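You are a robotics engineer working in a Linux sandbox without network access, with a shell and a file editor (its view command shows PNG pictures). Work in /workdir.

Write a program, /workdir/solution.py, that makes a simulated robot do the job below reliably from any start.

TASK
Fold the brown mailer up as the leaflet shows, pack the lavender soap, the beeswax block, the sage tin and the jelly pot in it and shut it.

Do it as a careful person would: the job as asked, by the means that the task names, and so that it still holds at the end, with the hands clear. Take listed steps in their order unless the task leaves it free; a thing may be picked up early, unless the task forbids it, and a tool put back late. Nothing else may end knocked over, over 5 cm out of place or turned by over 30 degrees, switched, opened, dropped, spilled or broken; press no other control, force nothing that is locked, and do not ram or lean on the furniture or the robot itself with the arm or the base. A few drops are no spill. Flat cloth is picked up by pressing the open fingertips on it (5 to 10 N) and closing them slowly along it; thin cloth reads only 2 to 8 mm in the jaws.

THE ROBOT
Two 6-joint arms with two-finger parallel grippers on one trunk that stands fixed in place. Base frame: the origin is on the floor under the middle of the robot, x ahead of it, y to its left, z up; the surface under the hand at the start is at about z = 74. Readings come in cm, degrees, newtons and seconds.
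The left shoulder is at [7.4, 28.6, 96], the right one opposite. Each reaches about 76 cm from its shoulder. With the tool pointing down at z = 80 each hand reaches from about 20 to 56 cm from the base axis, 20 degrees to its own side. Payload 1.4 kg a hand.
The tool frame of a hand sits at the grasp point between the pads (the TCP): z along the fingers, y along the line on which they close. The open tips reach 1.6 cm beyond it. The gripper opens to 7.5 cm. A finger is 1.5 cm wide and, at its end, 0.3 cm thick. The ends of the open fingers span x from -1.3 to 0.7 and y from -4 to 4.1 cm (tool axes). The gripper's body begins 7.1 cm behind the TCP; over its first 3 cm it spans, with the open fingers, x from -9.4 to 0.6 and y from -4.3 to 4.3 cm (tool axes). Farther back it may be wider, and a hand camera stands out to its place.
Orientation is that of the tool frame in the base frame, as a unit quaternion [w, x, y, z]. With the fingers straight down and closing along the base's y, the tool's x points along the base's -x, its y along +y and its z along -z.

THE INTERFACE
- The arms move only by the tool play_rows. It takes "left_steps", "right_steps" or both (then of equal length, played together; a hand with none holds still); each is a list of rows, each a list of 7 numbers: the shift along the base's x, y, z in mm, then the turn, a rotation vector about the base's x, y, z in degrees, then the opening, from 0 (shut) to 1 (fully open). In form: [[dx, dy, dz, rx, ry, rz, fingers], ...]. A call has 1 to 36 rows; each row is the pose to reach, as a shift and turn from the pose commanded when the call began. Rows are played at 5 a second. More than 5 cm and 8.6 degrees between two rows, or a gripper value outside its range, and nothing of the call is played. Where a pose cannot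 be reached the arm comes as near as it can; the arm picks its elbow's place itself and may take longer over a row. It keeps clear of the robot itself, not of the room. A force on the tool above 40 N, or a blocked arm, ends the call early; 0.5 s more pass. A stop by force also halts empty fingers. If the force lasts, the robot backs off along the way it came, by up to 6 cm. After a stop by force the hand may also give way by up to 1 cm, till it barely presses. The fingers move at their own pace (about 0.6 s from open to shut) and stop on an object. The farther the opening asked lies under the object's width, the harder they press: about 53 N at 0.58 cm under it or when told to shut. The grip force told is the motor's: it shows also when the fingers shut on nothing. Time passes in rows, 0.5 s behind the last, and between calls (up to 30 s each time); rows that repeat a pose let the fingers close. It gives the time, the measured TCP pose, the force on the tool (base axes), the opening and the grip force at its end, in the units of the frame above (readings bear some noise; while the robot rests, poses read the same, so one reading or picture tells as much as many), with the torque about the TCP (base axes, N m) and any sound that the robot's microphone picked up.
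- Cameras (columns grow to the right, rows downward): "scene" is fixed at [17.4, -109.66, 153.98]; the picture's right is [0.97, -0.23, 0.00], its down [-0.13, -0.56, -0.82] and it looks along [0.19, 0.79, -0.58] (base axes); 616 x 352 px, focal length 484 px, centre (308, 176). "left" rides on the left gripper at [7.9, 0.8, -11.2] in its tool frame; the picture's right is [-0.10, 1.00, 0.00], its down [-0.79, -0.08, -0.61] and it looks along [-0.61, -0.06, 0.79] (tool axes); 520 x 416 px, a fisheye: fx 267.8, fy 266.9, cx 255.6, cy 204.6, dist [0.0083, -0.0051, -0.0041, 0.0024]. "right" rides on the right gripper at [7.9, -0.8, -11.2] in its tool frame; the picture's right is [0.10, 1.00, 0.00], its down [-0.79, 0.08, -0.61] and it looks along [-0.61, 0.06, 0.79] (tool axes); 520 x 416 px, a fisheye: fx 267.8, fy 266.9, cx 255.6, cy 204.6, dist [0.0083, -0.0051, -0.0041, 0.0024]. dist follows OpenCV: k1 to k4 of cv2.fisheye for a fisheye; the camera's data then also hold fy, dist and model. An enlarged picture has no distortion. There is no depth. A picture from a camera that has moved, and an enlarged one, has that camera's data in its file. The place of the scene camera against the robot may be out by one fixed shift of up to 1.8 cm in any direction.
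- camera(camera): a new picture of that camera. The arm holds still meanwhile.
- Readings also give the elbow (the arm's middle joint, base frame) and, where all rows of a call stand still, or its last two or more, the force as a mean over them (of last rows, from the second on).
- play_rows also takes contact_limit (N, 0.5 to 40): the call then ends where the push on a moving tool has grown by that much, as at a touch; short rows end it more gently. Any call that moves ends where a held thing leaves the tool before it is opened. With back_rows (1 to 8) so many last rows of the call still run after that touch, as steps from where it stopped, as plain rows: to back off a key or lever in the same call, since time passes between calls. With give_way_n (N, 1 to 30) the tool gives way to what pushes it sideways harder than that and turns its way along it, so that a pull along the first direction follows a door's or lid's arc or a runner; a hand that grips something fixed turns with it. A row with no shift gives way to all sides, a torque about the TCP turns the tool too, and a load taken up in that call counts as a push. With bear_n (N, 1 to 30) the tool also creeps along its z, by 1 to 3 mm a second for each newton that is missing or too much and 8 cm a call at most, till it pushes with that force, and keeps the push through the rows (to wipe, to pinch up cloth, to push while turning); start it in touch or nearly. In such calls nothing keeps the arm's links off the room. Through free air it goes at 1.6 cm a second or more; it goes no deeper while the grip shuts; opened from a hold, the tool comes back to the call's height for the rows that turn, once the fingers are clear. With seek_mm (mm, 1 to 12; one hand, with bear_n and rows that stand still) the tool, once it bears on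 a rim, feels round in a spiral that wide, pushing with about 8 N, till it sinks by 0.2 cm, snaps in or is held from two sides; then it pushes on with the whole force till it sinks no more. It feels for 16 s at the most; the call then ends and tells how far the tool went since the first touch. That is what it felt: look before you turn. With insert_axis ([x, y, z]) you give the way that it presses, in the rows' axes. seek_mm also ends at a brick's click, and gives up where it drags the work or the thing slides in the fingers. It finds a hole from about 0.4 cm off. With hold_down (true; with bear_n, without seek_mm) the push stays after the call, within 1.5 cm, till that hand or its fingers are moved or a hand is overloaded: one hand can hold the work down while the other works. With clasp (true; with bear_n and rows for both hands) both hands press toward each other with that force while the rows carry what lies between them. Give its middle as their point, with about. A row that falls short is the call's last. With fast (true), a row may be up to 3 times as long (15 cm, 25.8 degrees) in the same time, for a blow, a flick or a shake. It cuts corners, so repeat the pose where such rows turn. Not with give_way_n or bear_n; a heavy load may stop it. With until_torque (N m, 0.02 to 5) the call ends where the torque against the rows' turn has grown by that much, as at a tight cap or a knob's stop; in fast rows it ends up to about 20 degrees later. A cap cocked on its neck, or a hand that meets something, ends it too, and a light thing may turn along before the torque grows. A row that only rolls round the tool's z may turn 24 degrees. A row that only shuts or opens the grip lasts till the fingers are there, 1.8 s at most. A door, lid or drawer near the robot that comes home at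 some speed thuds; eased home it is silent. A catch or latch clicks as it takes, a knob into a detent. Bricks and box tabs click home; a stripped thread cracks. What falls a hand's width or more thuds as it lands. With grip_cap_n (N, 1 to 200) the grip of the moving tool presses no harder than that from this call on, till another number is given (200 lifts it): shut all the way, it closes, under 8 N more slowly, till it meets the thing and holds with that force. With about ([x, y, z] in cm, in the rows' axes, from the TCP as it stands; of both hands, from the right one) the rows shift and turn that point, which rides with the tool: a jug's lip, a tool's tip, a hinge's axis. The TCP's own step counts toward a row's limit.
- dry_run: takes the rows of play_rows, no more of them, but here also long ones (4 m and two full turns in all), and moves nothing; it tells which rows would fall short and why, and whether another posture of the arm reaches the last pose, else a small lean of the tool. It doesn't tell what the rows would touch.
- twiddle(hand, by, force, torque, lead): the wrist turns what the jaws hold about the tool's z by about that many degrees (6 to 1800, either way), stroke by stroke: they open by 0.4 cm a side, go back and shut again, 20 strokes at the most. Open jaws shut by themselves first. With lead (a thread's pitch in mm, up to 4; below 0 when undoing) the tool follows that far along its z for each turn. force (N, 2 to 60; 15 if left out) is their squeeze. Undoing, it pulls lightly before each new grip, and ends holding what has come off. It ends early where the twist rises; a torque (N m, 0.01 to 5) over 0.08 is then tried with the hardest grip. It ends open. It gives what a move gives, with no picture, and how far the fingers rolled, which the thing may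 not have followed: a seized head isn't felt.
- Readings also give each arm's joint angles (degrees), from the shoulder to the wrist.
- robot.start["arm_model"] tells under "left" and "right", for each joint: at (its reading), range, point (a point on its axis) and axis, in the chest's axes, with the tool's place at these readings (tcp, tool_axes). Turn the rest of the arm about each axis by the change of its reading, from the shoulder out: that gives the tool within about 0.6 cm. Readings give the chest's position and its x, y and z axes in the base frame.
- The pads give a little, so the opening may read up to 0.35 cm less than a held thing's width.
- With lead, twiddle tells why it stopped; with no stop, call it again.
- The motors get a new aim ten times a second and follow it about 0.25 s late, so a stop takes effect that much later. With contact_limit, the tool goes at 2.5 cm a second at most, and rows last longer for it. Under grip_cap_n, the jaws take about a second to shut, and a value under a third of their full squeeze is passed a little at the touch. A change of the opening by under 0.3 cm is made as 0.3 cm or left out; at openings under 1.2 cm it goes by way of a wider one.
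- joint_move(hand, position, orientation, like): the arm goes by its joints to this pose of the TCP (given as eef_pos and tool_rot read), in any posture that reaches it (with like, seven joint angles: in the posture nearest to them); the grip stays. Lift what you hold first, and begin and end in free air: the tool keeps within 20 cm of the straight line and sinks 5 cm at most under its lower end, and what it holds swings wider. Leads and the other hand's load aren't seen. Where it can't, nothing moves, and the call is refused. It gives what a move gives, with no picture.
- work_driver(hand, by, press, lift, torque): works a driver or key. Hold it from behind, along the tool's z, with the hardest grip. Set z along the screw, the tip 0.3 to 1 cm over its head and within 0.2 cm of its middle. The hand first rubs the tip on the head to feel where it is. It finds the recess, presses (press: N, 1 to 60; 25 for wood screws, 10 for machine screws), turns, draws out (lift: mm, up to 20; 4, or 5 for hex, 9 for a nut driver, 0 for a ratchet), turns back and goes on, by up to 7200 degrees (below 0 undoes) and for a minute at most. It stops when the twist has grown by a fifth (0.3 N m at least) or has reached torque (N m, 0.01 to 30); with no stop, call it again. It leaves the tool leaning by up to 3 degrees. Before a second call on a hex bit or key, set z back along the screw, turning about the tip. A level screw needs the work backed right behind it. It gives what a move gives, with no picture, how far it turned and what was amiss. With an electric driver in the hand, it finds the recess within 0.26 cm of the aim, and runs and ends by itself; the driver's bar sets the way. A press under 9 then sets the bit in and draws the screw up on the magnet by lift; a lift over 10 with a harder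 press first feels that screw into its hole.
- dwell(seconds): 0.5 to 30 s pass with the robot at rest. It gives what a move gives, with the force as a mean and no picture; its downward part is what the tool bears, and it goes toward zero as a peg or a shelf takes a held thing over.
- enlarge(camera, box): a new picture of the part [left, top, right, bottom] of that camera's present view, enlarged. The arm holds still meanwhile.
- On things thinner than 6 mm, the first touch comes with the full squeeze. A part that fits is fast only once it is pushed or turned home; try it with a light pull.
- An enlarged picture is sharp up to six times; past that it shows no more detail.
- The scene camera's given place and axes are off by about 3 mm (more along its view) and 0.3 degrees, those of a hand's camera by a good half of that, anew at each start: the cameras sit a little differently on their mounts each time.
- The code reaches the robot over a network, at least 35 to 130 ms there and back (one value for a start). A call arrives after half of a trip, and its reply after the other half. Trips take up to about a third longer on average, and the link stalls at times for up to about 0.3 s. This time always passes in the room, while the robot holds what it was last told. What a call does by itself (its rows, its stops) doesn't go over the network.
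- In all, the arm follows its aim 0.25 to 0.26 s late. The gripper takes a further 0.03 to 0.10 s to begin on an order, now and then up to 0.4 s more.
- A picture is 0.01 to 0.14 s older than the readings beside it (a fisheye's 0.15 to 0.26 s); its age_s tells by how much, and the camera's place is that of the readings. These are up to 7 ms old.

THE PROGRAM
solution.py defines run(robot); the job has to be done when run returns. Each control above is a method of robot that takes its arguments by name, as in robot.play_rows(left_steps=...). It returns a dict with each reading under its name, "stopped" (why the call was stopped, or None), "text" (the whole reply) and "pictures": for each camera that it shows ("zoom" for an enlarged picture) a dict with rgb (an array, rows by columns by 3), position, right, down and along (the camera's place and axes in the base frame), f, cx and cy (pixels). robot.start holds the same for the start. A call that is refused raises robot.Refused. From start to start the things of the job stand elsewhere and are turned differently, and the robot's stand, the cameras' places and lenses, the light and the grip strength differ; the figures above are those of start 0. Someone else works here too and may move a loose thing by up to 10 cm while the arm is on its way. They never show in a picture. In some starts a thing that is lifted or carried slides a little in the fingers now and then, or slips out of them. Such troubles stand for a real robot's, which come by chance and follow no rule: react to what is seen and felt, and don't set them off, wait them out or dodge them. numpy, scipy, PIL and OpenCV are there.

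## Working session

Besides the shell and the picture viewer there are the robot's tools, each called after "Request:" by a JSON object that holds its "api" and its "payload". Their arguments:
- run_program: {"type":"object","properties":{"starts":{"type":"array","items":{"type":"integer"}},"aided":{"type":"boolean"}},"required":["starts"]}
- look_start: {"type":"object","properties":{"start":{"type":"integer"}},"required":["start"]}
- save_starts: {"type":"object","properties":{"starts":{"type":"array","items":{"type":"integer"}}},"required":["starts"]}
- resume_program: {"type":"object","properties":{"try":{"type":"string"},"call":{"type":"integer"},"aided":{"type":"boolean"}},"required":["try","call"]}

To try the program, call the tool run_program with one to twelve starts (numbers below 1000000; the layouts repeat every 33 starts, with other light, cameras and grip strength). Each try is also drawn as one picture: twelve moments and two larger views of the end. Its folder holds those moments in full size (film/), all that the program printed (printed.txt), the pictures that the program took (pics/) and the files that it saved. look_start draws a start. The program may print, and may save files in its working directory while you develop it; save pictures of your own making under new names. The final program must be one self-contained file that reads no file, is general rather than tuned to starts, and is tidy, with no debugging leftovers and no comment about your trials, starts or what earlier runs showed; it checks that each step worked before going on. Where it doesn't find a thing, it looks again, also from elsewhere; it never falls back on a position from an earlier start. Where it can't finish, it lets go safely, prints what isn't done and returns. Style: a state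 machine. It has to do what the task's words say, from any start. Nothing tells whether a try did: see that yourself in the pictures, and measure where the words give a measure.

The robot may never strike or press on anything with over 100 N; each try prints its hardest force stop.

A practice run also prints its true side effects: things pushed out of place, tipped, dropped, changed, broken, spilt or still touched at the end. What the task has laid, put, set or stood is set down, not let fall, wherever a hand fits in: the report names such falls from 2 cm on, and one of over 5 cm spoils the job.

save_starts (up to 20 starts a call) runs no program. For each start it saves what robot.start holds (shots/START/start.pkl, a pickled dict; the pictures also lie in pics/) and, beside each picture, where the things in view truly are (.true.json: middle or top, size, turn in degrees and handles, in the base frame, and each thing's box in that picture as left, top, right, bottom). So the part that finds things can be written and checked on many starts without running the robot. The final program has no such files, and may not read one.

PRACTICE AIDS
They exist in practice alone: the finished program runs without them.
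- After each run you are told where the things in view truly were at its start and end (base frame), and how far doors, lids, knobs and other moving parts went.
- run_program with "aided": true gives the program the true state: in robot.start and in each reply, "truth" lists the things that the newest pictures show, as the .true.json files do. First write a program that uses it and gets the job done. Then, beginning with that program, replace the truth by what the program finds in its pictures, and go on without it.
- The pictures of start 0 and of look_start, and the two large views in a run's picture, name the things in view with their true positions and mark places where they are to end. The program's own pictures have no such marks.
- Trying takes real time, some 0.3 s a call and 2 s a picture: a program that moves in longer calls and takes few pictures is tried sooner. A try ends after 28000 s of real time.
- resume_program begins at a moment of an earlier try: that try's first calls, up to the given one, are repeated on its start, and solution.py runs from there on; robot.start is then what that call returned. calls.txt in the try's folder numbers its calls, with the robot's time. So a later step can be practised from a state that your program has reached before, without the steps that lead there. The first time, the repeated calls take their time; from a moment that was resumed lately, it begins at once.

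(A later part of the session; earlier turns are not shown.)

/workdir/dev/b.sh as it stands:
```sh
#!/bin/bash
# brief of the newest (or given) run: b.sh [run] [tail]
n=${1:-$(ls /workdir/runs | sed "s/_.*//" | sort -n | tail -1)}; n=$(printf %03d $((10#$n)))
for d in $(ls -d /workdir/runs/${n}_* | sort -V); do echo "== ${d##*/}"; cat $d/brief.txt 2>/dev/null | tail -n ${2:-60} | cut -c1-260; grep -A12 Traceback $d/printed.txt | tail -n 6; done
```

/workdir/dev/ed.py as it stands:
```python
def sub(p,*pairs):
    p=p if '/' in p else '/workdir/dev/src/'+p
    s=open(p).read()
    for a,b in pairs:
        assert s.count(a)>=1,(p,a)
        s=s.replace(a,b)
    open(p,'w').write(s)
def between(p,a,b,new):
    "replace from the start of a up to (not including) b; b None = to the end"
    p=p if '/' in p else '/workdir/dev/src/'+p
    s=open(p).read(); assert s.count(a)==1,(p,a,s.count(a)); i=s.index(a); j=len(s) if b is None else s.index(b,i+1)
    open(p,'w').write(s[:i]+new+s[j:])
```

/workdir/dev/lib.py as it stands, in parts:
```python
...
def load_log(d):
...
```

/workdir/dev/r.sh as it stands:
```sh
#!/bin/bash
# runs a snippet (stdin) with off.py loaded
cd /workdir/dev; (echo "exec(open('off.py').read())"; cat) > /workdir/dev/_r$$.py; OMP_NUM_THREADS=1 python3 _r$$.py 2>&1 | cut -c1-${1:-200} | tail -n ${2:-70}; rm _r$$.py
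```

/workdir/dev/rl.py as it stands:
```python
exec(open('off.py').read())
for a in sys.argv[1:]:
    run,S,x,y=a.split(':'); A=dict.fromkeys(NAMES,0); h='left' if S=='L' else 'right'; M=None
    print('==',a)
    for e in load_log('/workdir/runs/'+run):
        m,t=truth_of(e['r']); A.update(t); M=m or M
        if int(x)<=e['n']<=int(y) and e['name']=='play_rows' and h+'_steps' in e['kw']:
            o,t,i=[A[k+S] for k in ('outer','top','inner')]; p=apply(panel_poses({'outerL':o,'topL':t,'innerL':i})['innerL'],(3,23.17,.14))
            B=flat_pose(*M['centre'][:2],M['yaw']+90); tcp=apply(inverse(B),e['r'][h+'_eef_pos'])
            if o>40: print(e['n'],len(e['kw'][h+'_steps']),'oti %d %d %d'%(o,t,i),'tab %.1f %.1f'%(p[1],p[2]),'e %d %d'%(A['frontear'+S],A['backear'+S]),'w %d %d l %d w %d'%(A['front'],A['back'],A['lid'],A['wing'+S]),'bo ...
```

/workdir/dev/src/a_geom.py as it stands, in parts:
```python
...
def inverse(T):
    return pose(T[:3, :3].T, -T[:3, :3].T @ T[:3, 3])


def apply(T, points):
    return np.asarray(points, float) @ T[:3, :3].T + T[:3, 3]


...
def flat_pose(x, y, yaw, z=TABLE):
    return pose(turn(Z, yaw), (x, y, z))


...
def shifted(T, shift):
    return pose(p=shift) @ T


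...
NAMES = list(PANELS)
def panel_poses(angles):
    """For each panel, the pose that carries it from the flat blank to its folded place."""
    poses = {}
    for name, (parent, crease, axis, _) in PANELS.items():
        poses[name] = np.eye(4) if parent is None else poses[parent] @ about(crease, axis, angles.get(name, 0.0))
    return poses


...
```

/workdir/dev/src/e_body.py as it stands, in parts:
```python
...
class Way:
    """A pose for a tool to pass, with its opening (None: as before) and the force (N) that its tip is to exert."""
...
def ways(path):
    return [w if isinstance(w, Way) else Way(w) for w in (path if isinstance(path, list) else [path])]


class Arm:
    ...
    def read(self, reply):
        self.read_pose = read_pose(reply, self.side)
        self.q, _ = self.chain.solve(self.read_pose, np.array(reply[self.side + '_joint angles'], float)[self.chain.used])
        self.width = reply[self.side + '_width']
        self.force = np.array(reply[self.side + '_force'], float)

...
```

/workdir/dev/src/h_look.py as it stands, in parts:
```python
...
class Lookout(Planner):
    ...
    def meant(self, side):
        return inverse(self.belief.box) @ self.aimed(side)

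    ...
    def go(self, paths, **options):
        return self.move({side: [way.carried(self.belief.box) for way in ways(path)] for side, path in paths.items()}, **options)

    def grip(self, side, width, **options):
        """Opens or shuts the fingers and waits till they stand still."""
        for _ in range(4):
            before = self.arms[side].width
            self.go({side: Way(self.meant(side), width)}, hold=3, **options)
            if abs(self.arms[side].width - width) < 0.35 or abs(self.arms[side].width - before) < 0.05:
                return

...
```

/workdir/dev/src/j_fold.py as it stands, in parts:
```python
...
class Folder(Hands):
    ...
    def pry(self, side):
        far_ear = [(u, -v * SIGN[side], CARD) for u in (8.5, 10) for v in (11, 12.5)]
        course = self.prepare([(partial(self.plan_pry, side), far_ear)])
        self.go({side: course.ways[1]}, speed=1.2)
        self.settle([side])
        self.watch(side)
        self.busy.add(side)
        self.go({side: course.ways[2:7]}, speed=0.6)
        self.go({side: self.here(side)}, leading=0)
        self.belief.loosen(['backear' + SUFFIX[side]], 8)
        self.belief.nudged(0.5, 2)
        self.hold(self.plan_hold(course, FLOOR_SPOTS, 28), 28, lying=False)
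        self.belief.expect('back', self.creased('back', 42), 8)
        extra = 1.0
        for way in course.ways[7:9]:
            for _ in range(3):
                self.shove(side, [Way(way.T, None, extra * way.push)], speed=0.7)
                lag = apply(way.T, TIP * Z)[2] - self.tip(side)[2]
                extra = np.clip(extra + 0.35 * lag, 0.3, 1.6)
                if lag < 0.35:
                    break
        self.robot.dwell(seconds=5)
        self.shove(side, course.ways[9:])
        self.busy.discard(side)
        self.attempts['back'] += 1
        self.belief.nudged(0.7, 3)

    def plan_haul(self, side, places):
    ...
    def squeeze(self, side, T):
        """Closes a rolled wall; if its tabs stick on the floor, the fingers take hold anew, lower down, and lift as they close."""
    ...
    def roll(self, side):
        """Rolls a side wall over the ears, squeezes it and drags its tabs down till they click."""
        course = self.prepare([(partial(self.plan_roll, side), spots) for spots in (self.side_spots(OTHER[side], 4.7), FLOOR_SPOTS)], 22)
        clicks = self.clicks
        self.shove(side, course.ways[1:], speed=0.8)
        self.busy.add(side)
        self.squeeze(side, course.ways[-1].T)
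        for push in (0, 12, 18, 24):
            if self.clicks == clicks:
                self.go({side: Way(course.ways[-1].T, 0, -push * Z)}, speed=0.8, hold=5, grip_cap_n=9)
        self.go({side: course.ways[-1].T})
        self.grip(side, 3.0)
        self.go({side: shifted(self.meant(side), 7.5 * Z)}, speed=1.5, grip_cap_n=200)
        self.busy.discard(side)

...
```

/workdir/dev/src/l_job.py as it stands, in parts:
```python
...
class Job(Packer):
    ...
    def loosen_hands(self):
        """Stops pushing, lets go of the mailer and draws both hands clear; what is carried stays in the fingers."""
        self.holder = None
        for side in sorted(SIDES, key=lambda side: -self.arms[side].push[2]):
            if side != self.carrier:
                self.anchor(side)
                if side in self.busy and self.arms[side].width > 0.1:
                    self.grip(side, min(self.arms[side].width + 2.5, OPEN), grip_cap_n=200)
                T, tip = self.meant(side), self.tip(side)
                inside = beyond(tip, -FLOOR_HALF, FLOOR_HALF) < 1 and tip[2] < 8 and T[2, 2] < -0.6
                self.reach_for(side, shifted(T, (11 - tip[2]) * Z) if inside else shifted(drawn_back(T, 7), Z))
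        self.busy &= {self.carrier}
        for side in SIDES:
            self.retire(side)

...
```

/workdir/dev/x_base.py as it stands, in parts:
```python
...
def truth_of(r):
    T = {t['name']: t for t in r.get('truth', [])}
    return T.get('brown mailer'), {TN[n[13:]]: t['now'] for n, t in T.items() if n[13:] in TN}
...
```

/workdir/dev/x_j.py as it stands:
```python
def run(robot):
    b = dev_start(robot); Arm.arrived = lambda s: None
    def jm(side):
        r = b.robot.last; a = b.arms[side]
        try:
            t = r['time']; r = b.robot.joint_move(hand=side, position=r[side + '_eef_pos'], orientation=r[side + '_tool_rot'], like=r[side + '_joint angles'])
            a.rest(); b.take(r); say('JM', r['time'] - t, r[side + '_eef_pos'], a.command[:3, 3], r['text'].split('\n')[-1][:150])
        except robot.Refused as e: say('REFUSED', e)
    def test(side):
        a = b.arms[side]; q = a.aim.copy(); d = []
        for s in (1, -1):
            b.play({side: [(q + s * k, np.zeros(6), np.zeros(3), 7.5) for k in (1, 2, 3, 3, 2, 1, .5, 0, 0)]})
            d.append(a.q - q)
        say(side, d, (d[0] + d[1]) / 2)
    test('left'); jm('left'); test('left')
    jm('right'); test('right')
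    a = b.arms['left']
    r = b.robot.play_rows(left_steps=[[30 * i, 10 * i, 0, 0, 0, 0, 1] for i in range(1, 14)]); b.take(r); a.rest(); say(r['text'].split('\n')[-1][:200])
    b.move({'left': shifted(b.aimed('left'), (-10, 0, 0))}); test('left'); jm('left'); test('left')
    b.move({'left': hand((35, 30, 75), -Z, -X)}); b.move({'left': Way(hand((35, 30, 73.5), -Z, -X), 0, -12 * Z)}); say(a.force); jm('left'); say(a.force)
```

```bash
cd /workdir/dev && cat > sq.py <<'E'
exec(open('off.py').read())
def tab(o,t,i): return apply(panel_poses({'outerL':o,'topL':t,'innerL':i})['innerL'],(3,23.17,.14))
for d in sorted(sum([glob.glob('/workdir/runs/%s_start*'%r) for r in sys.argv[1:]],[])):
    A=dict.fromkeys(NAMES,0); M=None; H=[]
    try: L=load_log(d)
    except Exception: continue
    for j,e in enumerate(L):
        m,t=truth_of(e['r']); A.update(t); M=m or M; H.append((dict(A),M))
    for j,e in enumerate(L):
        if e['kw'].get('grip_cap_n')==9 and L[j-1]['kw'].get('grip_cap_n')!=9:
            h='left' if 'left_steps' in e['kw'] else 'right'; S=h[0].upper(); out=[]
            for k in (j-2,j-1):
                A,M=H[k]; o,t,i=[A[n+S] for n in ('outer','top','inner')]; p=tab(o,t,i); r=L[k]['r']
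                tcp=apply(inverse(flat_pose(*M['centre'][:2],M['yaw']+90)),r[h+'_eef_pos'])
                out.append('%.1f %.0f s%.1f tab %.2f %.2f w%.2f'%(o,t,t+i,p[1],p[2],r[h+'_width']))
            c=[k-j for k in range(j,min(j+6,len(L))) if 'click' in L[k]['r']['text']]
            print(d[-11:].replace('_start',':').strip('/'),e['n'],S,' | '.join(out),'u%.1f z%.1f'%(tcp[0],tcp[2]),'W %d %d'%(A['front'],A['back']),c)
E
python3 sq.py 090 091 092 093 094 095 | awk '{k=($NF=="[]")?"FAIL":"ok"; if(k=="FAIL"||NR%4==0) print}' | cut -c1-150; python3 sq.py 090 091 092 093 094 095 | wc -l
```

```text
090:1 352 R 90.7 13 s123.8 tab 4.35 3.50 w2.58 | 90.7 14 s125.0 tab 4.42 3.39 w2.51 u-1.0 z7.5 W 87 88 []
090:1 354 R 90.5 19 s125.1 tab 4.37 3.38 w2.62 | 90.5 19 s125.3 tab 4.38 3.36 w2.62 u-0.9 z7.2 W 87 88 []
090:10 432 L 89.9 73 s180.2 tab 9.19 0.28 w0.86 | 89.9 73 s180.2 tab 9.19 0.28 w0.86 u-2.0 z4.2 W 88 88 [2]
090:12 500 L 90.4 77 s180.3 tab 9.19 0.22 w0.84 | 90.4 77 s180.3 tab 9.19 0.22 w0.84 u-1.0 z4.6 W 88 88 [1]
090:13 525 R 90.8 14 s124.9 tab 4.40 3.39 w2.69 | 90.8 15 s126.2 tab 4.48 3.27 w2.61 u-1.7 z8.2 W 87 88 []
090:13 527 R 90.7 20 s126.7 tab 4.45 3.21 w2.73 | 90.7 21 s127.0 tab 4.47 3.18 w2.73 u-1.6 z8.0 W 87 88 []
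090:13 530 R 90.7 27 s133.1 tab 4.85 2.64 w2.73 | 90.7 27 s133.6 tab 4.88 2.60 w2.73 u-1.6 z7.5 W 87 88 []
090:17 473 R 90.5 51 s176.0 tab 8.85 0.51 w0.94 | 90.5 55 s179.0 tab 9.15 0.46 w0.82 u-2.2 z5.8 W 89 87 []
090:17 495 R 90.4 58 s179.5 tab 9.19 0.43 w0.85 | 90.4 58 s179.5 tab 9.19 0.43 w0.85 u-1.2 z4.3 W 89 87 []
090:17 514 R 90.5 58 s179.5 tab 9.19 0.43 w0.83 | 90.5 58 s179.5 tab 9.19 0.43 w0.83 u-3.4 z4.0 W 89 87 []
090:21 488 L 89.9 79 s180.4 tab 9.20 0.21 w0.85 | 89.9 79 s180.4 tab 9.20 0.21 w0.85 u-0.7 z2.7 W 88 88 [2]
090:5 395 R 90.4 75 s180.2 tab 9.18 0.24 w0.93 | 90.4 75 s180.3 tab 9.20 0.24 w0.89 u-0.9 z3.4 W 89 85 [1]
091:35 405 R 90.3 77 s180.4 tab 9.20 0.22 w0.86 | 90.3 77 s180.4 tab 9.20 0.22 w0.86 u-2.4 z4.0 W 89 85 [1]
091:39 423 R 90.1 70 s180.1 tab 9.19 0.30 w0.84 | 90.1 70 s180.1 tab 9.19 0.30 w0.84 u-1.4 z5.0 W 89 85 [2]
091:39 478 L 89.9 71 s180.1 tab 9.19 0.29 w0.87 | 89.9 71 s180.1 tab 9.19 0.29 w0.85 u-2.4 z3.8 W 87 88 []
091:40 470 R 90.4 76 s168.8 tab 7.92 0.34 w1.59 | 90.4 76 s169.2 tab 7.97 0.34 w1.56 u-2.1 z4.3 W 88 85 []
091:40 488 R 86.1 -10 s117.0 tab 4.57 4.59 w2.34 | 86.3 -10 s117.7 tab 4.59 4.50 w2.28 u0.4 z9.2 W 88 85 []
091:40 490 R 84.0 16 s122.1 tab 4.65 4.28 w2.22 | 84.1 16 s122.3 tab 4.65 4.25 w2.22 u0.1 z7.6 W 88 85 []
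091:40 546 R 58.9 26 s118.4 tab 6.78 6.51 w6.36 | 58.8 26 s118.6 tab 6.79 6.50 w6.36 u-1.9 z5.7 W 88 85 []
091:40 550 R 62.3 16 s83.1 tab 7.66 10.00 w4.83 | 62.3 16 s83.1 tab 7.66 10.00 w4.83 u-1.8 z3.8 W 88 85 []
091:41 419 R 90.3 74 s180.2 tab 9.19 0.26 w0.85 | 90.3 74 s180.2 tab 9.19 0.26 w0.85 u-1.5 z4.0 W 89 86 [1]
091:48 472 L 89.9 72 s180.2 tab 9.20 0.29 w0.86 | 89.9 72 s180.2 tab 9.20 0.29 w0.86 u-3.0 z4.8 W 88 88 [2]
091:50 498 L 90.1 68 s180.0 tab 9.19 0.32 w0.84 | 90.1 68 s180.0 tab 9.19 0.32 w0.84 u-0.4 z3.3 W 91 88 [1]
092:53 407 R 90.4 59 s179.5 tab 9.18 0.42 w0.82 | 90.4 59 s179.5 tab 9.18 0.42 w0.82 u-2.7 z5.7 W 87 91 []
092:53 437 R 90.4 61 s179.7 tab 9.19 0.40 w0.84 | 90.4 60 s179.6 tab 9.18 0.41 w0.84 u-1.7 z4.6 W 87 91 []
092:53 453 R 90.4 60 s179.6 tab 9.18 0.41 w0.84 | 90.4 60 s179.6 tab 9.18 0.41 w0.84 u-2.1 z4.9 W 87 91 []
092:57 434 R 89.9 75 s180.2 tab 9.19 0.25 w0.84 | 89.9 75 s180.2 tab 9.19 0.25 w0.84 u-1.7 z3.4 W 89 88 [1]
092:59 451 R 92.7 59 s63.5 tab 3.11 9.32 w0.81 | 91.4 35 s36.9 tab 5.32 11.97 w0.00 u-1.7 z8.3 W 84 78 []
092:59 453 R 94.2 59 s59.3 tab 3.06 9.56 w0.00 | 92.5 45 s45.7 tab 4.30 11.13 w0.00 u1.3 z8.1 W 84 78 []
092:59 546 R 90.3 64 s179.8 tab 9.19 0.37 w0.84 | 90.3 64 s179.8 tab 9.19 0.37 w0.84 u-1.6 z4.3 W 83 78 []
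092:62 499 R 90.0 69 s180.0 tab 9.19 0.32 w0.89 | 90.0 69 s180.1 tab 9.20 0.32 w0.89 u-2.9 z3.9 W 88 88 []
092:64 413 L 90.2 73 s180.2 tab 9.19 0.27 w0.88 | 90.3 73 s180.2 tab 9.19 0.27 w0.86 u-1.1 z4.1 W 89 91 [2]
093:52 390 L 90.0 72 s180.1 tab 9.18 0.28 w0.90 | 89.9 73 s180.2 tab 9.19 0.28 w0.86 u-2.2 z3.5 W 88 88 [1]
095:40 476 R 89.6 71 s174.5 tab 8.57 0.33 w1.35 | 90.0 69 s180.0 tab 9.19 0.32 w0.84 u-1.8 z3.1 W 88 0 []
095:40 504 R 45.1 54 s121.4 tab 7.98 6.76 w1.02 | 42.5 54 s121.9 tab 8.26 6.79 w0.00 u1.2 z8.5 W 86 0 []
095:40 506 R 34.8 54 s124.8 tab 9.05 6.64 w0.00 | 34.8 54 s124.8 tab 9.05 6.64 w0.00 u-0.7 z6.3 W 86 0 []
095:40 526 R 90.5 35 s166.5 tab 7.94 0.79 w0.99 | 90.5 39 s169.2 tab 8.20 0.70 w0.96 u-1.8 z6.9 W 86 0 []
095:40 528 R 90.4 53 s175.4 tab 8.77 0.50 w1.02 | 90.4 54 s176.1 tab 8.84 0.48 w0.99 u-1.6 z6.4 W 86 0 []
76
```

```bash
cd /workdir/dev && ./r.sh <<'E'
for d,h,a,b in (('092_start62','right',496,503),('092_start62','right',515,520),('091_start39','left',475,482),('091_start50','left',495,499),('095_start40','right',474,479)):
    print('--',d); A={}
    for e in load_log('/workdir/runs/'+d):
        m,t=truth_of(e['r']); A.update(t); r=e['r']; S=h[0].upper()
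        if a<=e['n']<=b:
            R=Rot.from_quat(np.roll(r[h+'_tool_rot'],-1)).as_matrix(); B=flat_pose(*m['centre'][:2],m['yaw']+90); z=B[:3,:3].T@R[:,2]; y=B[:3,:3].T@R[:,1]
            print(e['n'],e['kw'].get('grip_cap_n'),'g',r[h+'_grip_force'],'w',r[h+'_width'],'F',r[h+'_force'],'tcp',apply(inverse(B),r[h+'_eef_pos']).round(2).tolist(),'lean %.0f %.0f yaw %.0f'%(np.degrees(np.arctan2(z[0],-z[2])),np.degrees(np.arctan2(z[1],-z[2])),np.degrees(np.arctan(y[0]/y[1]))),'top %.1f'%A['top'+S],'click'*('click' in r['text']))
E
sed -n 60,229p src/e_body.py
```

```text
-- 092_start62
496 None g 33.8 w 1.57 F [-4.6, -1.2, 12.6] tcp [-2.81, -9.63, 3.93] lean 24 3 yaw 1 top 76.3 
497 None g 30.2 w 0.89 F [-3.0, 0.6, 7.8] tcp [-2.88, -9.93, 3.94] lean 25 3 yaw -0 top 69.1 
498 None g 28.9 w 0.89 F [-3.5, 1.5, 9.0] tcp [-2.88, -9.93, 3.94] lean 25 3 yaw -0 top 69.2 
499 9 g 29.7 w 0.89 F [-2.5, -0.3, 6.1] tcp [-2.86, -9.9, 3.97] lean 25 3 yaw -0 top 69.2 
500 9 g 29.2 w 0.89 F [-0.8, -0.4, 15.9] tcp [-3.02, -10.01, 3.83] lean 24 3 yaw -0 top 69.3 
501 9 g 29.3 w 0.87 F [-2.1, 0.9, 21.5] tcp [-3.17, -10.08, 3.74] lean 24 2 yaw -0 top 70.0 
502 9 g 30.0 w 0.87 F [-1.3, 0.4, 23.7] tcp [-3.58, -10.32, 3.32] lean 23 2 yaw 0 top 70.4 
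503 None g 29.4 w 0.87 F [-2.7, 0.3, 8.9] tcp [-2.88, -9.92, 3.92] lean 25 3 yaw 0 top 70.6 
-- 092_start62
515 None g 7.8 w 0.93 F [-1.5, -0.2, 8.0] tcp [-2.78, -9.85, 3.39] lean 25 2 yaw -0 top 76.0 
516 None g 54.0 w 0.85 F [-2.1, 0.5, 6.6] tcp [-2.76, -9.87, 3.38] lean 25 2 yaw -0 top 77.4 
517 None g 54.2 w 0.85 F [-2.3, 0.6, 6.6] tcp [-2.75, -9.87, 3.38] lean 25 2 yaw -0 top 77.4 
518 9 g 12.1 w 0.92 F [-1.0, 1.2, 7.6] tcp [-2.74, -9.86, 3.4] lean 25 2 yaw -0 top 77.5 
519 9 g 11.5 w 0.92 F [-0.1, 0.4, 11.8] tcp [-2.88, -9.98, 3.25] lean 24 2 yaw -0 top 79.3 
520 9 g 9.7 w 0.94 F [0.2, 1.3, 13.7] tcp [-3.1, -10.12, 2.43] lean 24 2 yaw -0 top 80.3 click
-- 091_start39
475 None g 33.5 w 1.6 F [-3.6, 1.3, 10.4] tcp [-2.46, 9.41, 3.84] lean 25 -2 yaw -1 top 75.2 
476 None g 34.8 w 0.87 F [-1.9, -1.3, 10.8] tcp [-2.43, 9.76, 3.79] lean 25 -2 yaw 0 top 71.2 
477 None g 34.7 w 0.85 F [-2.4, -0.6, 10.6] tcp [-2.42, 9.77, 3.78] lean 25 -2 yaw 0 top 71.2 
478 9 g 34.5 w 0.85 F [-1.8, 0.2, 7.9] tcp [-2.43, 9.76, 3.79] lean 25 -2 yaw 0 top 71.2 
479 9 g 35.3 w 0.87 F [-1.6, -1.6, 17.4] tcp [-2.6, 9.84, 3.65] lean 25 -2 yaw 1 top 71.4 
480 9 g 34.8 w 0.87 F [-1.2, -0.3, 21.4] tcp [-2.87, 9.95, 3.47] lean 25 -2 yaw 1 top 71.4 
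481 9 g 34.9 w 0.87 F [-2.4, -0.3, 25.9] tcp [-3.21, 10.2, 2.96] lean 24 -1 yaw 1 top 71.6 
482 None g 35.2 w 0.87 F [-4.3, 0.8, 9.0] tcp [-2.42, 9.76, 3.77] lean 26 -2 yaw 1 top 71.6 
-- 091_start50
495 None g 11.9 w 0.99 F [-4.0, 0.4, 11.1] tcp [-0.22, 10.02, 3.32] lean 31 1 yaw 2 top 68.8 
496 None g 50.9 w 0.84 F [-2.0, 0.0, 11.5] tcp [-0.4, 10.14, 3.32] lean 31 1 yaw 1 top 68.3 
497 None g 50.7 w 0.84 F [-1.8, 0.8, 11.3] tcp [-0.4, 10.14, 3.32] lean 31 1 yaw 1 top 68.3 
498 9 g 13.4 w 0.91 F [-2.3, 0.3, 7.6] tcp [-0.39, 10.16, 3.32] lean 31 1 yaw 2 top 68.7 
499 9 g 12.6 w 0.91 F [-2.1, 0.6, 18.4] tcp [-0.57, 10.18, 3.04] lean 31 1 yaw 2 top 80.0 click
-- 095_start40
474 None g 8.0 w 1.35 F [-2.1, -0.8, 1.3] tcp [-1.78, -9.24, 3.09] lean 28 2 yaw 0 top 70.8 
475 None g 56.9 w 0.84 F [-1.3, 2.2, 0.4] tcp [-1.75, -9.47, 3.07] lean 28 1 yaw 0 top 68.8 
476 9 g 12.4 w 0.9 F [0.2, 2.6, -3.4] tcp [-1.75, -9.44, 3.24] lean 28 1 yaw 0 top 68.5 
477 9 g 12.5 w 0.9 F [2.3, 2.9, 2.9] tcp [-2.09, -9.47, 2.97] lean 27 2 yaw -1 top 68.6 
478 9 g 12.8 w 0.9 F [3.4, 0.6, 7.0] tcp [-2.06, -9.49, 2.89] lean 26 2 yaw -1 top 68.6 
479 9 g 11.6 w 0.9 F [4.0, 2.5, 12.3] tcp [-2.32, -9.64, 2.71] lean 26 1 yaw -1 top 69.8 
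        return self.chain.forward(np.clip(q, self.chain.range[:, 0] + 2.5, self.chain.range[:, 1] - 2.5))[0]

    def commands(self, rows):
        """The poses to ask for in these rows; the slow joints of the wrist are asked a little earlier."""
        aims, poses = np.array([self.aim] + [row[0] for row in rows]), [self.command]
        for (aim, lead, push, _), pace in zip(rows, [*(aims[2:] - aims[:-2]) / 2, 0]):
            T = self.commanded(aim, lead + JOINT_LAG * pace, push)
            poses.append(blend(poses[-1], T, 1 / max(1, *np.divide(gap(poses[-1], T), (4.9, 8.4)))))
        return poses[1:]


class Body:
    """The two arms, moved by where their tools truly are."""

    def __init__(self, robot):
        self.robot = robot
        chains = make_chains(robot.start)
        self.arms = {side: Arm(side, chains[side], robot.start) for side in SIDES}
        self.belief = Belief(chains)
        self.reply, self.carrier, self.clicks, self.plate_margin = robot.start, None, 0, 1.0

    def tool(self, side):
        return self.belief.tool(side, self.arms[side].q)

    def aimed(self, side):
        return self.belief.tool(side, self.arms[side].aim)

    def posture(self, side, T, near=None):
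        q = self.belief.joints_for(side, T, near)
        if np.greater(gap(self.belief.tool(side, q), T), (0.6, 12)).any():
            raise Trouble(f'the {side} hand cannot reach {np.round(T[:3, 3], 1)}')
        return q

    def take(self, reply):
        for side, arm in self.arms.items():
            before = arm.q
            arm.read(reply)
            self.belief.joints_moved(side, arm.q - before)
        self.reply = reply
        self.clicks += reply['text'].count('click')
        self.plate_margin = min(self.plate_margin + 0.7 * ("robot's body" in reply['text']), 2.4)

    def anchor(self, side):
        """Makes the pose at which an arm stands its commanded pose, which a broken-off move leaves unknown."""
        arm = self.arms[side]
        try:
            reply = self.robot.joint_move(hand=side, position=self.reply[side + '_eef_pos'],
                                          orientation=self.reply[side + '_tool_rot'], like=self.reply[side + '_joint angles'])
        except self.robot.Refused:
            return
        arm.rest()
        arm.adrift = False
        self.take(reply)

    def play(self, plans, **options):
        """Plays rows of (joint aim, lead against friction, push, opening) for one or both arms; tells whether all were played."""
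        while all(plans.values()):
            steps, asked = {}, {}
            for side, plan in plans.items():
                arm = self.arms[side]
                asked[side] = [(T, *row) for T, row in zip(arm.commands(plan[:36]), plan)]
                steps[side + '_steps'] = [[*(10 * (T[:3, 3] - arm.command[:3, 3])).tolist(),
                                           *np.degrees(rotvec(T[:3, :3] @ arm.command[:3, :3].T)).tolist(),
                                           float(np.clip(grip / OPEN, 0, 1))] for T, _, _, _, grip in asked[side]]
            reply = self.robot.play_rows(**steps, **options)
            self.take(reply)
            short = dict(re.findall(r'(left|right) hand out of reach.*?row (\d+)', reply['text']))
            last = min(map(int, short.values()), default=0) - 1
            for side in plans:
                arm = self.arms[side]
                arm.command, arm.aim, arm.lead, arm.push, arm.grip = asked[side][last]
            for side, arm in self.arms.items():
                if reply['stopped'] or side in short:
                    before = arm.aim, arm.lead, arm.push, arm.grip
                    arm.rest()
                    if side not in plans and before[2].any():
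                        self.anchor(side)
                        self.play({side: arm.leading_to(before)})
            for side, arm in self.arms.items():
                if not arm.push.any() and (arm.adrift or gap(arm.read_pose, arm.command)[0] > 4):
                    self.anchor(side)
            card_left = None if self.carrier else re.search(r'row (\d+).*left the tool', reply['stopped'] or '')
            if card_left:
                row = min(int(card_left[1]), len(plan) - 1)
                plans = {side: self.arms[side].leading_to(plan[row]) + plan[row + 1:] for side, plan in plans.items()}
            elif reply['stopped'] or short:
                return False
            else:
                plans = {side: plan[36:] for side, plan in plans.items()}
        return True

    def move(self, paths, speed=2.5, hold=0, ramp=3.0, leading=0.85, **options):
        """Takes the tools along their ways (base frame), the two in step; speed is in cm a row."""
        paths = {side: [Way(self.aimed(side), self.arms[side].grip, self.arms[side].push)] + ways(path) for side, path in paths.items()}
        legs = max(len(path) for path in paths.values()) - 1
        counts = np.ones(legs, int)
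        for path in paths.values():
            path += [path[-1]] * (legs + 1 - len(path))
            for i, (a, b) in enumerate(zip(path, path[1:])):
                distance, angle = gap(a.T, b.T)
                strain = np.linalg.norm(b.push - a.push)
                counts[i] = max(counts[i], 1 + int(max(distance / speed, angle / min(6.0, 4 * speed)) + strain / ramp))
        plans = {side: [] for side in paths}
        for side, path in paths.items():
            arm = self.arms[side]
            q, lead, grip = arm.aim, arm.lead, arm.grip
            for a, b, count in zip(path, path[1:], counts):
                before, grip = grip, grip if b.grip is None else b.grip
                for s in np.arange(1, count + 1) / count:
                    aim = self.posture(side, blend(a.T, b.T, s), q)
                    lead = np.clip(lead + 3 * (aim - q), -leading * JOINT_FRICTION, leading * JOINT_FRICTION)
                    q = aim
                    plans[side].append((q, lead, a.push + s * (b.push - a.push), before + s * (grip - before)))
            plans[side] += [plans[side][-1]] * hold
        return self.play(plans, **options)

    def follow(self, side, path, grip):
        """Takes one arm through these postures."""
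        arm = self.arms[side]
        plan, lead = [], arm.lead
        for a, b in zip(path, path[1:]):
            poses = [arm.chain.forward(a + s * (b - a))[0] for s in np.linspace(0, 1, 9)]
            distance, angle = 8 * np.max([gap(A, B) for A, B in zip(poses, poses[1:])], axis=0)
            count = 1 + int(max(distance / 2.6, angle / 6.0))
            for s in np.arange(1, count + 1) / count:
                lead = np.clip(lead + 3 * (b - a) / count, -0.85 * JOINT_FRICTION, 0.85 * JOINT_FRICTION)
                plan.append((a + s * (b - a), lead, np.zeros(3)))
            if len(path) > 2:
                plan.append(plan[-1])
        grips = np.linspace(arm.grip, grip, len(plan) + 1)[1:]
        return self.play({side: [(*row, g) for row, g in zip(plan, grips)]})

    def settle(self, sides, within=0.12, tries=3):
        """Works off what joint friction has left between aim and reading; in free air only."""
        for _ in range(tries):
            plans = {}
            for side in sides:
                arm = self.arms[side]
                distance, angle = gap(self.tool(side), self.aimed(side))
                if distance > within or angle > 10 * within:
                    miss = arm.aim - arm.q
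                    pull = arm.lead + miss
                    back = (miss * pull < 0.25 * JOINT_FRICTION * np.abs(miss)) & (np.abs(miss) > 0.15)
                    lead = np.where(back, np.sign(miss) * 0.7 * JOINT_FRICTION, arm.lead + 0.9 * miss)
                    plans[side] = [(arm.aim, np.clip(lead, -2.5 * JOINT_FRICTION, 2.5 * JOINT_FRICTION), arm.push, arm.grip)]
            if not plans:
                return
            self.play(plans)

    def felt(self, side, height):
        """The lowest corner of the fingertips rests on something of this height."""
        arm = self.arms[side]
        corners = apply(self.tool(side), [(x, y * (arm.width / 2 + t), TIP) for x in (-0.6, 0.6) for y in (-1, 1) for t in (0, 0.3)])
        lowest = corners[corners[:, 2].argmin()]
        miss = height - lowest[2]
        if abs(miss) < 1.0:
            self.belief = self.belief.measured(self.belief.arm_jacobian(side, arm.q, lowest)[2], miss, 0.05)
        return miss

    def shoot(self, side):
        view = View(self.robot.camera(camera=side)['pictures'][side])
        prepare(view)
        arm = self.arms[side]
        return dict(side=side, view=view, q=arm.q.copy(), mount=inverse(arm.read_pose) @ view.read_pose)

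    def digest(self, shot, least=FOUND):
        belief, share = observe(self.belief, shot)
        if (share or 0) >= least:
            self.belief = belief
        return share
```

```bash
cd /workdir/dev
python3 - <<'E'
from ed import sub
sub('j_fold.py',
('''        self.squeeze(side, course.ways[-1].T)
        for push in (0, 12, 18, 24):
            if self.clicks == clicks:
                self.go({side: Way(course.ways[-1].T, 0, -push * Z)}, speed=0.8, hold=5, grip_cap_n=9)
        self.go({side: course.ways[-1].T})
        self.grip(side, 3.0)
        self.go({side: shifted(self.meant(side), 7.5 * Z)}, speed=1.5, grip_cap_n=200)
''','''        for _ in range(3):
            self.squeeze(side, course.ways[-1].T)
            for push in (0, 12, 18, 24, 29):
                if self.clicks == clicks and (not push or self.reply[side + '_grip_force'] < 20):
                    self.go({side: Way(self.meant(side), 0, -push * Z)}, speed=0.8, hold=5, grip_cap_n=9)
            self.go({side: self.meant(side)})
            if self.clicks > clicks:
                break
            self.go({side: [Way(self.meant(side), 2.0), course.ways[-1].T]}, speed=0.8, hold=4, grip_cap_n=200)
        self.grip(side, 3.0)
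        self.go({side: shifted(self.meant(side), 7.5 * Z)}, speed=1.5, grip_cap_n=200)
'''))
E
grep -n "def grip" -A8 src/h_look.py; python3 build.py x_t.py x_r.py STOP=wings 091_start40:461 092_start62:485 2>&1 | tail -5; grep -E "^#[0-9]+ side_walls" /workdir/runs/092_start62/say.txt | cut -c1-100
```

```text
33:    def grip(self, side, width, **options):
34-        """Opens or shuts the fingers and waits till they stand still."""
35-        for _ in range(4):
36-            before = self.arms[side].width
37-            self.go({side: Way(self.meant(side), width)}, hold=3, **options)
38-            if abs(self.arms[side].width - width) < 0.35 or abs(self.arms[side].width - before) < 0.05:
39-                return
40-
41-    def bring(self, side, way, load=None):
Traceback (most recent call last):
  File "/workdir/dev/build.py", line 10, in <module>
    k,tag,*opts=a.split(':'); f=glob.glob('/workdir/runs/%s/state_%s.pkl'%(k,tag))[0]
                                ~~~~~~~~~~~~~~~~~~~~~~~~~~~~~~~~~~~~~~~~~~~~~~~~~~^^^
IndexError: list index out of range
#389 side_walls flick:l | oL 33
#406 side_walls bend:front | front 89
#425 side_walls bend:back | back 85
#437 side_walls roll:l=2 press_home:l | oL 90 tL 93 iL 86(b90) feL 90
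#453 side_walls flick:r | oR 32
#478 side_walls roll:r | oR 90(b54) tR 49(b30) iR 65(b82) beR 90(b86)
#509 side_walls roll:r=2 press_home:r | tR 87(b90) iR 92
```

```bash
cd /workdir/dev && python3 build.py x_t.py x_r.py STOP=wings 091_start40:461 092_start62:478 2>&1 | tail -3 && python3 mock.py 092_start62:478 2>&1 | cut -c1-200 | tail -3
```

```text
NO ATTRIBUTE flare
NO ATTRIBUTE berth
NO ATTRIBUTE scene
092_start62:478 side_walls h0.7 r0.0 !! AttributeError("'Mock' object has no attribute 'reply'") roll:255<roll:24<side_walls:237
```

Request:
{"api": "resume_program", "payload": {"try": "091_start40", "call": 461, "aided": true}}

```text
start 40: the program ran to its end; ended at 1326 s after 79 calls; force stops 0; side effects: gift box right side is still touched; gift box right inner is still touched; picture: runs/096_start40/film.png
truly, at the start (base frame, cm): brown mailer middle [36.7, -0.4, 74.1], turned -85.0 degrees; lavender soap middle [51.5, -28.0, 75.2], turned -77.0 degrees; brown mailer inside top [37.1, -0.4, 74.3], turned -85.0 degrees; beeswax block middle [50.8, 22.1, 75.0], turned 146.0 degrees; sage tin middle [25.8, 39.3, 75.2], turned 9.0 degrees; jelly pot middle [22.7, -29.1, 75.9], turned -21.0 degrees; brown mailer right front ear middle [28.6, -13.4, 74.1], turned to -0.0 degrees (shut 90.0, open 0.0); brown mailer left front ear middle [26.5, 11.0, 74.1], turned to -0.0 degrees (shut 90.0, open 0.0); brown mailer left outer wall middle [35.6, 12.5, 74.1], turned to 0.0 degrees (shut 90.0, open 0.0); brown mailer left wall top middle [35.3, 16.0, 74.1], turned to 0.0 degrees (shut 90.0, open 0.0); brown mailer right outer wall middle [37.8, -13.4, 74.1], turned to 0.0 degrees (shut 90.0, open 0.0); brown mailer right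 wall top middle [38.1, -16.8, 74.1], turned to 0.0 degrees (shut 90.0, open 0.0); brown mailer left inner wall middle [35.0, 19.4, 74.1], turned to 0.0 degrees (shut 90.0, open 0.0); brown mailer right inner wall middle [38.4, -20.3, 74.1], turned to 0.0 degrees (shut 90.0, open 0.0); brown mailer front wall middle [27.5, -1.2, 74.1], turned to 0.0 degrees (shut 90.0, open 0.0); brown mailer left back ear middle [44.8, 12.6, 74.1], turned to 0.0 degrees (shut 90.0, open 0.0)
truly, at the end (base frame, cm): brown mailer middle [39.5, -0.8, 74.2], turned -90.0 degrees; lavender soap middle [44.5, -35.9, 75.2], turned -6.0 degrees; brown mailer inside top [39.9, -0.8, 74.3], turned -90.0 degrees; beeswax block middle [46.8, 35.4, 75.0], turned -171.0 degrees; sage tin middle [25.8, 39.3, 75.2], turned 9.0 degrees; brown mailer right wall top middle [39.5, -10.2, 80.4], turned to 90.2 degrees (shut 90.0, open 0.0); brown mailer right front ear middle [36.0, -10.3, 77.2], turned to 89.6 degrees (shut 90.0, open 0.0); brown mailer right inner wall middle [39.5, -9.9, 77.3], turned to 90.2 degrees (shut 90.0, open 0.0); brown mailer right outer wall middle [39.5, -10.6, 77.3], turned to 90.0 degrees (shut 90.0, open 0.0); brown mailer left wall top middle [39.5, 8.7, 80.4], turned to 92.9 degrees (shut 90.0, open 0.0); brown mailer right back ear middle [42.9, -10.3, 77.2], turned to 89.6 degrees (shut 90.0, open 0.0); brown mailer left lid wing middle [45.6, 10.3, 86.5], turned to 5.3 degrees (shut 90.0, open 0.0); brown mailer left inner wall middle [39.5, 8.4, 77.3], turned to 86.5 degrees (shut 90.0, open 0.0); brown mailer left outer wall middle [39.5, 9.1, 77.3], turned to 89.6 degrees (shut 90.0, open 0.0); brown mailer right lid wing middle [45.8, -11.8, 86.5], turned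 to -0.1 degrees (shut 90.0, open 0.0); brown mailer front wall middle [33.3, -0.8, 77.3], turned to 89.3 degrees (shut 90.0, open 0.0)
truly, parts that move: brown mailer right front ear turns from 90 (shut) to 0 (open) degrees: -0 at the start, -0 to 94.9 on the way, 89.6 at the end; brown mailer left front ear turns from 90 (shut) to 0 (open) degrees: -0 at the start, -0 to 90 on the way, 89.5 at the end; brown mailer left outer wall turns from 90 (shut) to 0 (open) degrees: 0 at the start, 0 to 90.4 on the way, 89.6 at the end; brown mailer left wall top turns from 90 (shut) to 0 (open) degrees: 0 at the start, 0 to 94 on the way, 92.9 at the end; brown mailer right outer wall turns from 90 (shut) to 0 (open) degrees: 0 at the start, 0 to 90.4 on the way, 90 at the end; brown mailer right wall top turns from 90 (shut) to 0 (open) degrees: 0 at the start, 0 to 91.2 on the way, 90.2 at the end; brown mailer left inner wall turns from 90 (shut) to 0 (open) degrees: 0 at the start, 0 to 109.9 on the way, 86.5 at the end; brown mailer right inner wall turns from 90 (shut) to 0 (open) degrees: 0 at the start, 0 to 111.2 on the way, 90.2 at the end
```

Request:
{"api": "resume_program", "payload": {"try": "092_start62", "call": 478, "aided": true}}

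```text
start 62: the program ran to its end; ended at 1301 s after 32 calls; force stops 0; side effects: gift box left side is still touched; gift box left inner is still touched; picture: runs/097_start62/film.png
truly, at the start (base frame, cm): brown mailer middle [27.8, 7.2, 74.1], turned -79.0 degrees; lavender soap middle [38.1, -22.2, 75.2], turned 122.0 degrees; brown mailer inside top [28.1, 7.3, 74.3], turned -79.0 degrees; beeswax block middle [37.1, 30.0, 75.0], turned -161.0 degrees; sage tin middle [43.1, 41.3, 75.2], turned -169.0 degrees; jelly pot middle [27.0, -23.2, 75.9], turned -4.0 degrees; brown mailer right outer wall middle [30.2, -5.6, 74.1], turned to 0.0 degrees (shut 90.0, open 0.0); brown mailer right front ear middle [21.1, -6.6, 74.1], turned to -0.0 degrees (shut 90.0, open 0.0); brown mailer right wall top middle [30.9, -9.0, 74.1], turned to 0.0 degrees (shut 90.0, open 0.0); brown mailer right inner wall middle [31.6, -12.3, 74.1], turned to 0.0 degrees (shut 90.0, open 0.0); brown mailer front wall middle [18.6, 5.4, 74.1], turned to 0.0 degrees (shut 90.0, open 0.0); brown mailer right back ear middle [39.1, -3.1, 74.1], turned to 0.0 degrees (shut 90.0, open 0.0); brown mailer back wall middle [36.9, 9.0, 74.1], turned to -0.0 degrees (shut 90.0, open 0.0); brown mailer left back ear middle [34.4, 21.0, 74.1], turned to 0.0 degrees (shut 90.0, open 0.0); brown mailer left wall top middle [24.6, 23.4, 74.1], turned to 0.0 degrees (shut 90.0, open 0.0); brown mailer left outer wall middle [25.3, 20.0, 74.1], turned to 0.0 degrees (shut 90.0, open 0.0)
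truly, at the end (base frame, cm): brown mailer middle [41.4, 0.0, 74.1], turned -85.0 degrees; lavender soap middle [44.6, -32.5, 75.2], turned 177.0 degrees; brown mailer inside top [41.8, 0.0, 74.3], turned -85.0 degrees; beeswax block middle [53.6, 32.8, 75.0], turned -177.0 degrees; sage tin middle [43.1, 41.3, 75.2], turned -169.0 degrees; jelly pot middle [27.0, -23.2, 75.9], turned -4.0 degrees; brown mailer left wall top middle [40.5, 9.4, 80.4], turned to 93.1 degrees (shut 90.0, open 0.0); brown mailer left outer wall middle [40.5, 9.8, 77.3], turned to 90.4 degrees (shut 90.0, open 0.0); brown mailer left inner wall middle [40.5, 9.1, 77.3], turned to 87.3 degrees (shut 90.0, open 0.0); brown mailer left front ear middle [37.1, 9.1, 77.2], turned to 90.0 degrees (shut 90.0, open 0.0); brown mailer right wall top middle [42.2, -9.5, 80.5], turned to 87.5 degrees (shut 90.0, open 0.0); brown mailer right lid wing middle [48.7, -10.4, 86.5], turned to -0.0 degrees (shut 90.0, open 0.0); brown mailer right inner wall middle [42.2, -9.1, 77.4], turned to 91.8 degrees (shut 90.0, open 0.0); brown mailer right outer wall middle [42.2, -9.8, 77.3], turned to 89.6 degrees (shut 90.0, open 0.0); brown mailer right back ear middle [45.7, -9.2, 77.2], turned to 89.5 degrees (shut 90.0, open 0.0); brown mailer right front ear middle [38.8, -9.8, 77.2], turned to 89.5 degrees (shut 90.0, open 0.0)
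truly, parts that move: brown mailer right outer wall turns from 90 (shut) to 0 (open) degrees: 0 at the start, -0.1 to 90.4 on the way, 89.6 at the end; brown mailer right front ear turns from 90 (shut) to 0 (open) degrees: -0 at the start, -27.8 to 150 on the way, 89.5 at the end; brown mailer right wall top turns from 90 (shut) to 0 (open) degrees: 0 at the start, 0 to 87.5 on the way, 87.5 at the end; brown mailer right inner wall turns from 90 (shut) to 0 (open) degrees: 0 at the start, 0 to 107.5 on the way, 91.8 at the end; brown mailer front wall turns from 90 (shut) to 0 (open) degrees: 0 at the start, 0 to 148.2 on the way, 88.3 at the end; brown mailer right back ear turns from 90 (shut) to 0 (open) degrees: 0 at the start, -18.5 to 143 on the way, 89.5 at the end; brown mailer back wall turns from 90 (shut) to 0 (open) degrees: -0 at the start, -0 to 88.8 on the way, 88 at the end; brown mailer left back ear turns from 90 (shut) to 0 (open) degrees: 0 at the start, -17.9 to 151.6 on the way, 90 at the end
```

```bash
cd /workdir/dev && (./b.sh 096 200; ./b.sh 097 200) | cut -c1-200; python3 rl.py 096_start40:R:470:500 097_start62:R:496:520 2>&1 | cut -c1-150 | head -44
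```

```text
== 096_start40
#461 side_walls roll:r=2 press_home:r | oR 90 tR 90 iR 89 feR 90
#483 side_walls flick:l | oL 34
#509 side_walls roll:l=2 press_home:l | oL 90 tL 93 iL 86(b90)
END #540 cpu 9 real 289
== 097_start62
#478 side_walls roll:r=2 press_home:r | oR 90 tR 88 iR 92
END #510 cpu 3 real 129
== 096_start40:R:470:500
470 4 oti 88 81 82 tab 7.3 0.5 e 89 89 w 88 0 l 0 w 0 box 39.4 -0.3 0 t0 tcp [-1.8 -9.   3.2] g 2.79 [-0.  0.  2.] 
471 2 oti 90 70 103 tab 8.5 0.3 e 89 89 w 88 0 l 0 w 0 box 39.4 -0.3 0 t0 tcp [-1.7 -9.2  3.2] g 1.41 [-1. -0.  5.] 
472 7 oti 90 68 111 tab 9.2 0.3 e 89 89 w 88 0 l 0 w 0 box 39.4 -0.3 0 t0 tcp [-1.8 -9.4  3.1] g 0.84 [-0.  1.  4.] 
473 7 oti 90 68 111 tab 9.2 0.3 e 89 89 w 88 0 l 0 w 0 box 39.4 -0.3 0 t0 tcp [-1.8 -9.4  3.1] g 0.9 [-0.  1.  5.] 
474 10 oti 89 77 103 tab 9.2 0.2 e 89 89 w 88 0 l 0 w 0 box 39.4 -0.3 0 t0 tcp [-2.  -9.4  2.8] g 0.9 [-2.  1. 15.] 
475 8 oti 89 80 100 tab 9.2 0.2 e 89 89 w 88 0 l 0 w 0 box 39.4 -0.3 0 t0 tcp [-2.2 -9.6  2.2] g 0.93 [-0.  2. 15.] click
476 7 oti 89 80 100 tab 9.2 0.2 e 89 89 w 88 0 l 0 w 0 box 39.4 -0.3 0 t0 tcp [-1.8 -9.4  2.5] g 0.93 [-1.  1.  4.] 
477 4 oti 89 80 99 tab 9.1 0.2 e 89 89 w 88 0 l 0 w 0 box 39.4 -0.3 0 t0 tcp [-1.8 -9.3  2.5] g 3.03 [-0. -0.  0.] 
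478 5 oti 89 80 99 tab 9.1 0.2 e 89 89 w 88 0 l 0 w 0 box 39.4 -0.3 0 t0 tcp [-1.8 -9.5 10.3] g 3.03 [-0.  0. -0.] 
479 23 oti 89 80 99 tab 9.1 0.2 e 89 89 w 88 0 l 0 w 0 box 39.4 -0.3 0 t0 tcp [ 1.2 -9.4 11.3] g 0.0 [1. 0. 1.] 
480 1 oti 89 80 99 tab 9.1 0.2 e 89 89 w 88 0 l 0 w 0 box 39.4 -0.3 0 t0 tcp [ 1.  -9.5 11.3] g 0.0 [-1. -1.  0.] 
482 14 oti 90 91 89 tab 9.2 0.1 e 89 89 w 88 0 l 0 w 0 box 39.4 -0.3 0 t0 tcp [ 0.5 -9.3  7.9] g 0.0 [-0.  0. 19.] 
483 9 oti 89 90 89 tab 9.1 0.1 e 89 89 w 88 0 l 0 w 0 box 39.4 -0.3 0 t0 tcp [ 0.7 -9.5 11.4] g 0.0 [-0.  0.  0.] 
485 9 oti 89 90 89 tab 9.1 0.1 e 89 89 w 88 0 l 0 w 0 box 39.4 -0.3 0 t0 tcp [-0.1 -5.5  4.9] g 0.0 [-0.  1.  0.] 
486 1 oti 89 90 89 tab 9.1 0.1 e 89 89 w 88 0 l 0 w 0 box 39.4 -0.3 0 t0 tcp [-0.1 -5.6  4.8] g 0.0 [0. 1. 1.] 
487 1 oti 89 90 89 tab 9.1 0.1 e 89 89 w 88 0 l 0 w 0 box 39.4 -0.3 0 t0 tcp [-0.1 -5.7  4.8] g 0.0 [-2. -1.  0.] 
488 1 oti 89 90 89 tab 9.1 0.1 e 89 89 w 88 0 l 0 w 0 box 39.4 -0.3 0 t0 tcp [-0.1 -5.7  4.9] g 0.0 [-1. -0. -1.] 
490 3 oti 89 90 89 tab 9.1 0.1 e 89 89 w 88 87 l 0 w 0 box 39.4 -0.3 0 t0 tcp [ 0.1 -5.5  2.9] g 0.0 [-0.  1.  1.] 
491 1 oti 89 90 89 tab 9.1 0.1 e 89 89 w 88 87 l 0 w 0 box 39.4 -0.3 0 t0 tcp [ 0.2 -5.4  2.6] g 0.0 [-2. -1.  1.] 
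492 1 oti 89 90 89 tab 9.1 0.1 e 89 89 w 88 87 l 0 w 0 box 39.4 -0.3 0 t0 tcp [ 0.1 -5.6  2.7] g 0.0 [-1.  0. -0.] 
493 4 oti 89 90 89 tab 9.1 0.1 e 89 89 w 88 87 l 0 w 0 box 39.4 -0.3 0 t0 tcp [ 0.3 -5.4  1.9] g 0.0 [1. 1. 6.] 
494 9 oti 89 90 89 tab 9.1 0.1 e 89 89 w 88 87 l 0 w 0 box 39.4 -0.3 0 t0 tcp [-0.4 -5.6  1.2] g 0.0 [-0. -1. 27.] 
500 8 oti 89 90 89 tab 9.1 0.1 e 89 89 w 88 88 l 0 w 0 box 39.4 -0.3 0 t0 tcp [-0.3 -5.3  1.5] g 0.0 [-1. -1. 27.] 
== 097_start62:R:496:520
496 14 oti 90 78 90 tab 7.9 0.3 e 89 89 w 88 88 l 0 w 0 box 41.3 0.0 5 t0 tcp [-2.7 -9.5  4. ] g 1.63 [-5. -1. 14.] 
497 4 oti 90 77 91 tab 7.9 0.3 e 89 89 w 88 88 l 0 w 0 box 41.3 0.0 5 t0 tcp [-2.7 -9.6  4. ] g 1.6 [-5. -1. 13.] 
498 4 oti 88 81 81 tab 7.3 0.5 e 89 89 w 88 88 l 0 w 0 box 41.3 0.0 5 t0 tcp [-2.3 -9.4  3. ] g 2.81 [0. 0. 2.] 
499 2 oti 89 76 94 tab 8.1 0.3 e 89 89 w 88 88 l 0 w 0 box 41.3 0.0 5 t0 tcp [-2.3 -9.5  3. ] g 1.73 [-2. -2.  3.] 
500 7 oti 89 72 107 tab 9.2 0.3 e 89 89 w 88 88 l 0 w 0 box 41.4 0.0 5 t0 tcp [-2.4 -9.8  2.9] g 0.85 [ 1.  2. -1.] 
501 7 oti 89 72 107 tab 9.2 0.3 e 89 89 w 88 88 l 0 w 0 box 41.4 0.0 5 t0 tcp [-2.4 -9.8  2.9] g 0.92 [-0.  0.  2.] 
502 10 oti 89 77 102 tab 9.2 0.2 e 89 89 w 88 88 l 0 w 0 box 41.4 0.0 5 t0 tcp [-2.6 -9.9  2.7] g 0.92 [-1.  0. 14.] 
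503 8 oti 89 80 99 tab 9.2 0.2 e 89 89 w 88 88 l 0 w 0 box 41.4 0.0 5 t0 tcp [ -2.8 -10.1   1.7] g 0.94 [ 2.  2. 14.] click
504 7 oti 89 80 99 tab 9.2 0.2 e 89 89 w 88 88 l 0 w 0 box 41.4 0.0 5 t0 tcp [-2.5 -9.9  1.9] g 0.92 [0. 1. 2.] 
505 4 oti 89 80 99 tab 9.1 0.2 e 89 89 w 88 88 l 0 w 0 box 41.4 0.0 5 t0 tcp [ -3.  -10.1   1.7] g 3.01 [-0.  0. -1.] 
506 6 oti 89 80 99 tab 9.1 0.2 e 89 89 w 88 88 l 0 w 0 box 41.4 0.0 5 t0 tcp [ -2.6 -10.   10. ] g 3.01 [-0. -1. -1.] 
507 16 oti 89 80 99 tab 9.1 0.2 e 89 89 w 88 88 l 0 w 0 box 41.4 0.0 5 t0 tcp [  0.  -10.1  11.4] g 0.0 [-2. -1. -1.] 
509 14 oti 90 87 91 tab 9.1 0.1 e 90 90 w 88 88 l 0 w 0 box 41.4 0.0 5 t0 tcp [ -0.6 -10.1   7.8] g 0.0 [-0.  1. 20.] 
510 9 oti 89 87 91 tab 9.1 0.1 e 90 89 w 88 88 l 0 w 0 box 41.4 0.0 5 t0 tcp [ 0.2 -9.7 11.6] g 0.0 [ 1. -0. -2.] 
```

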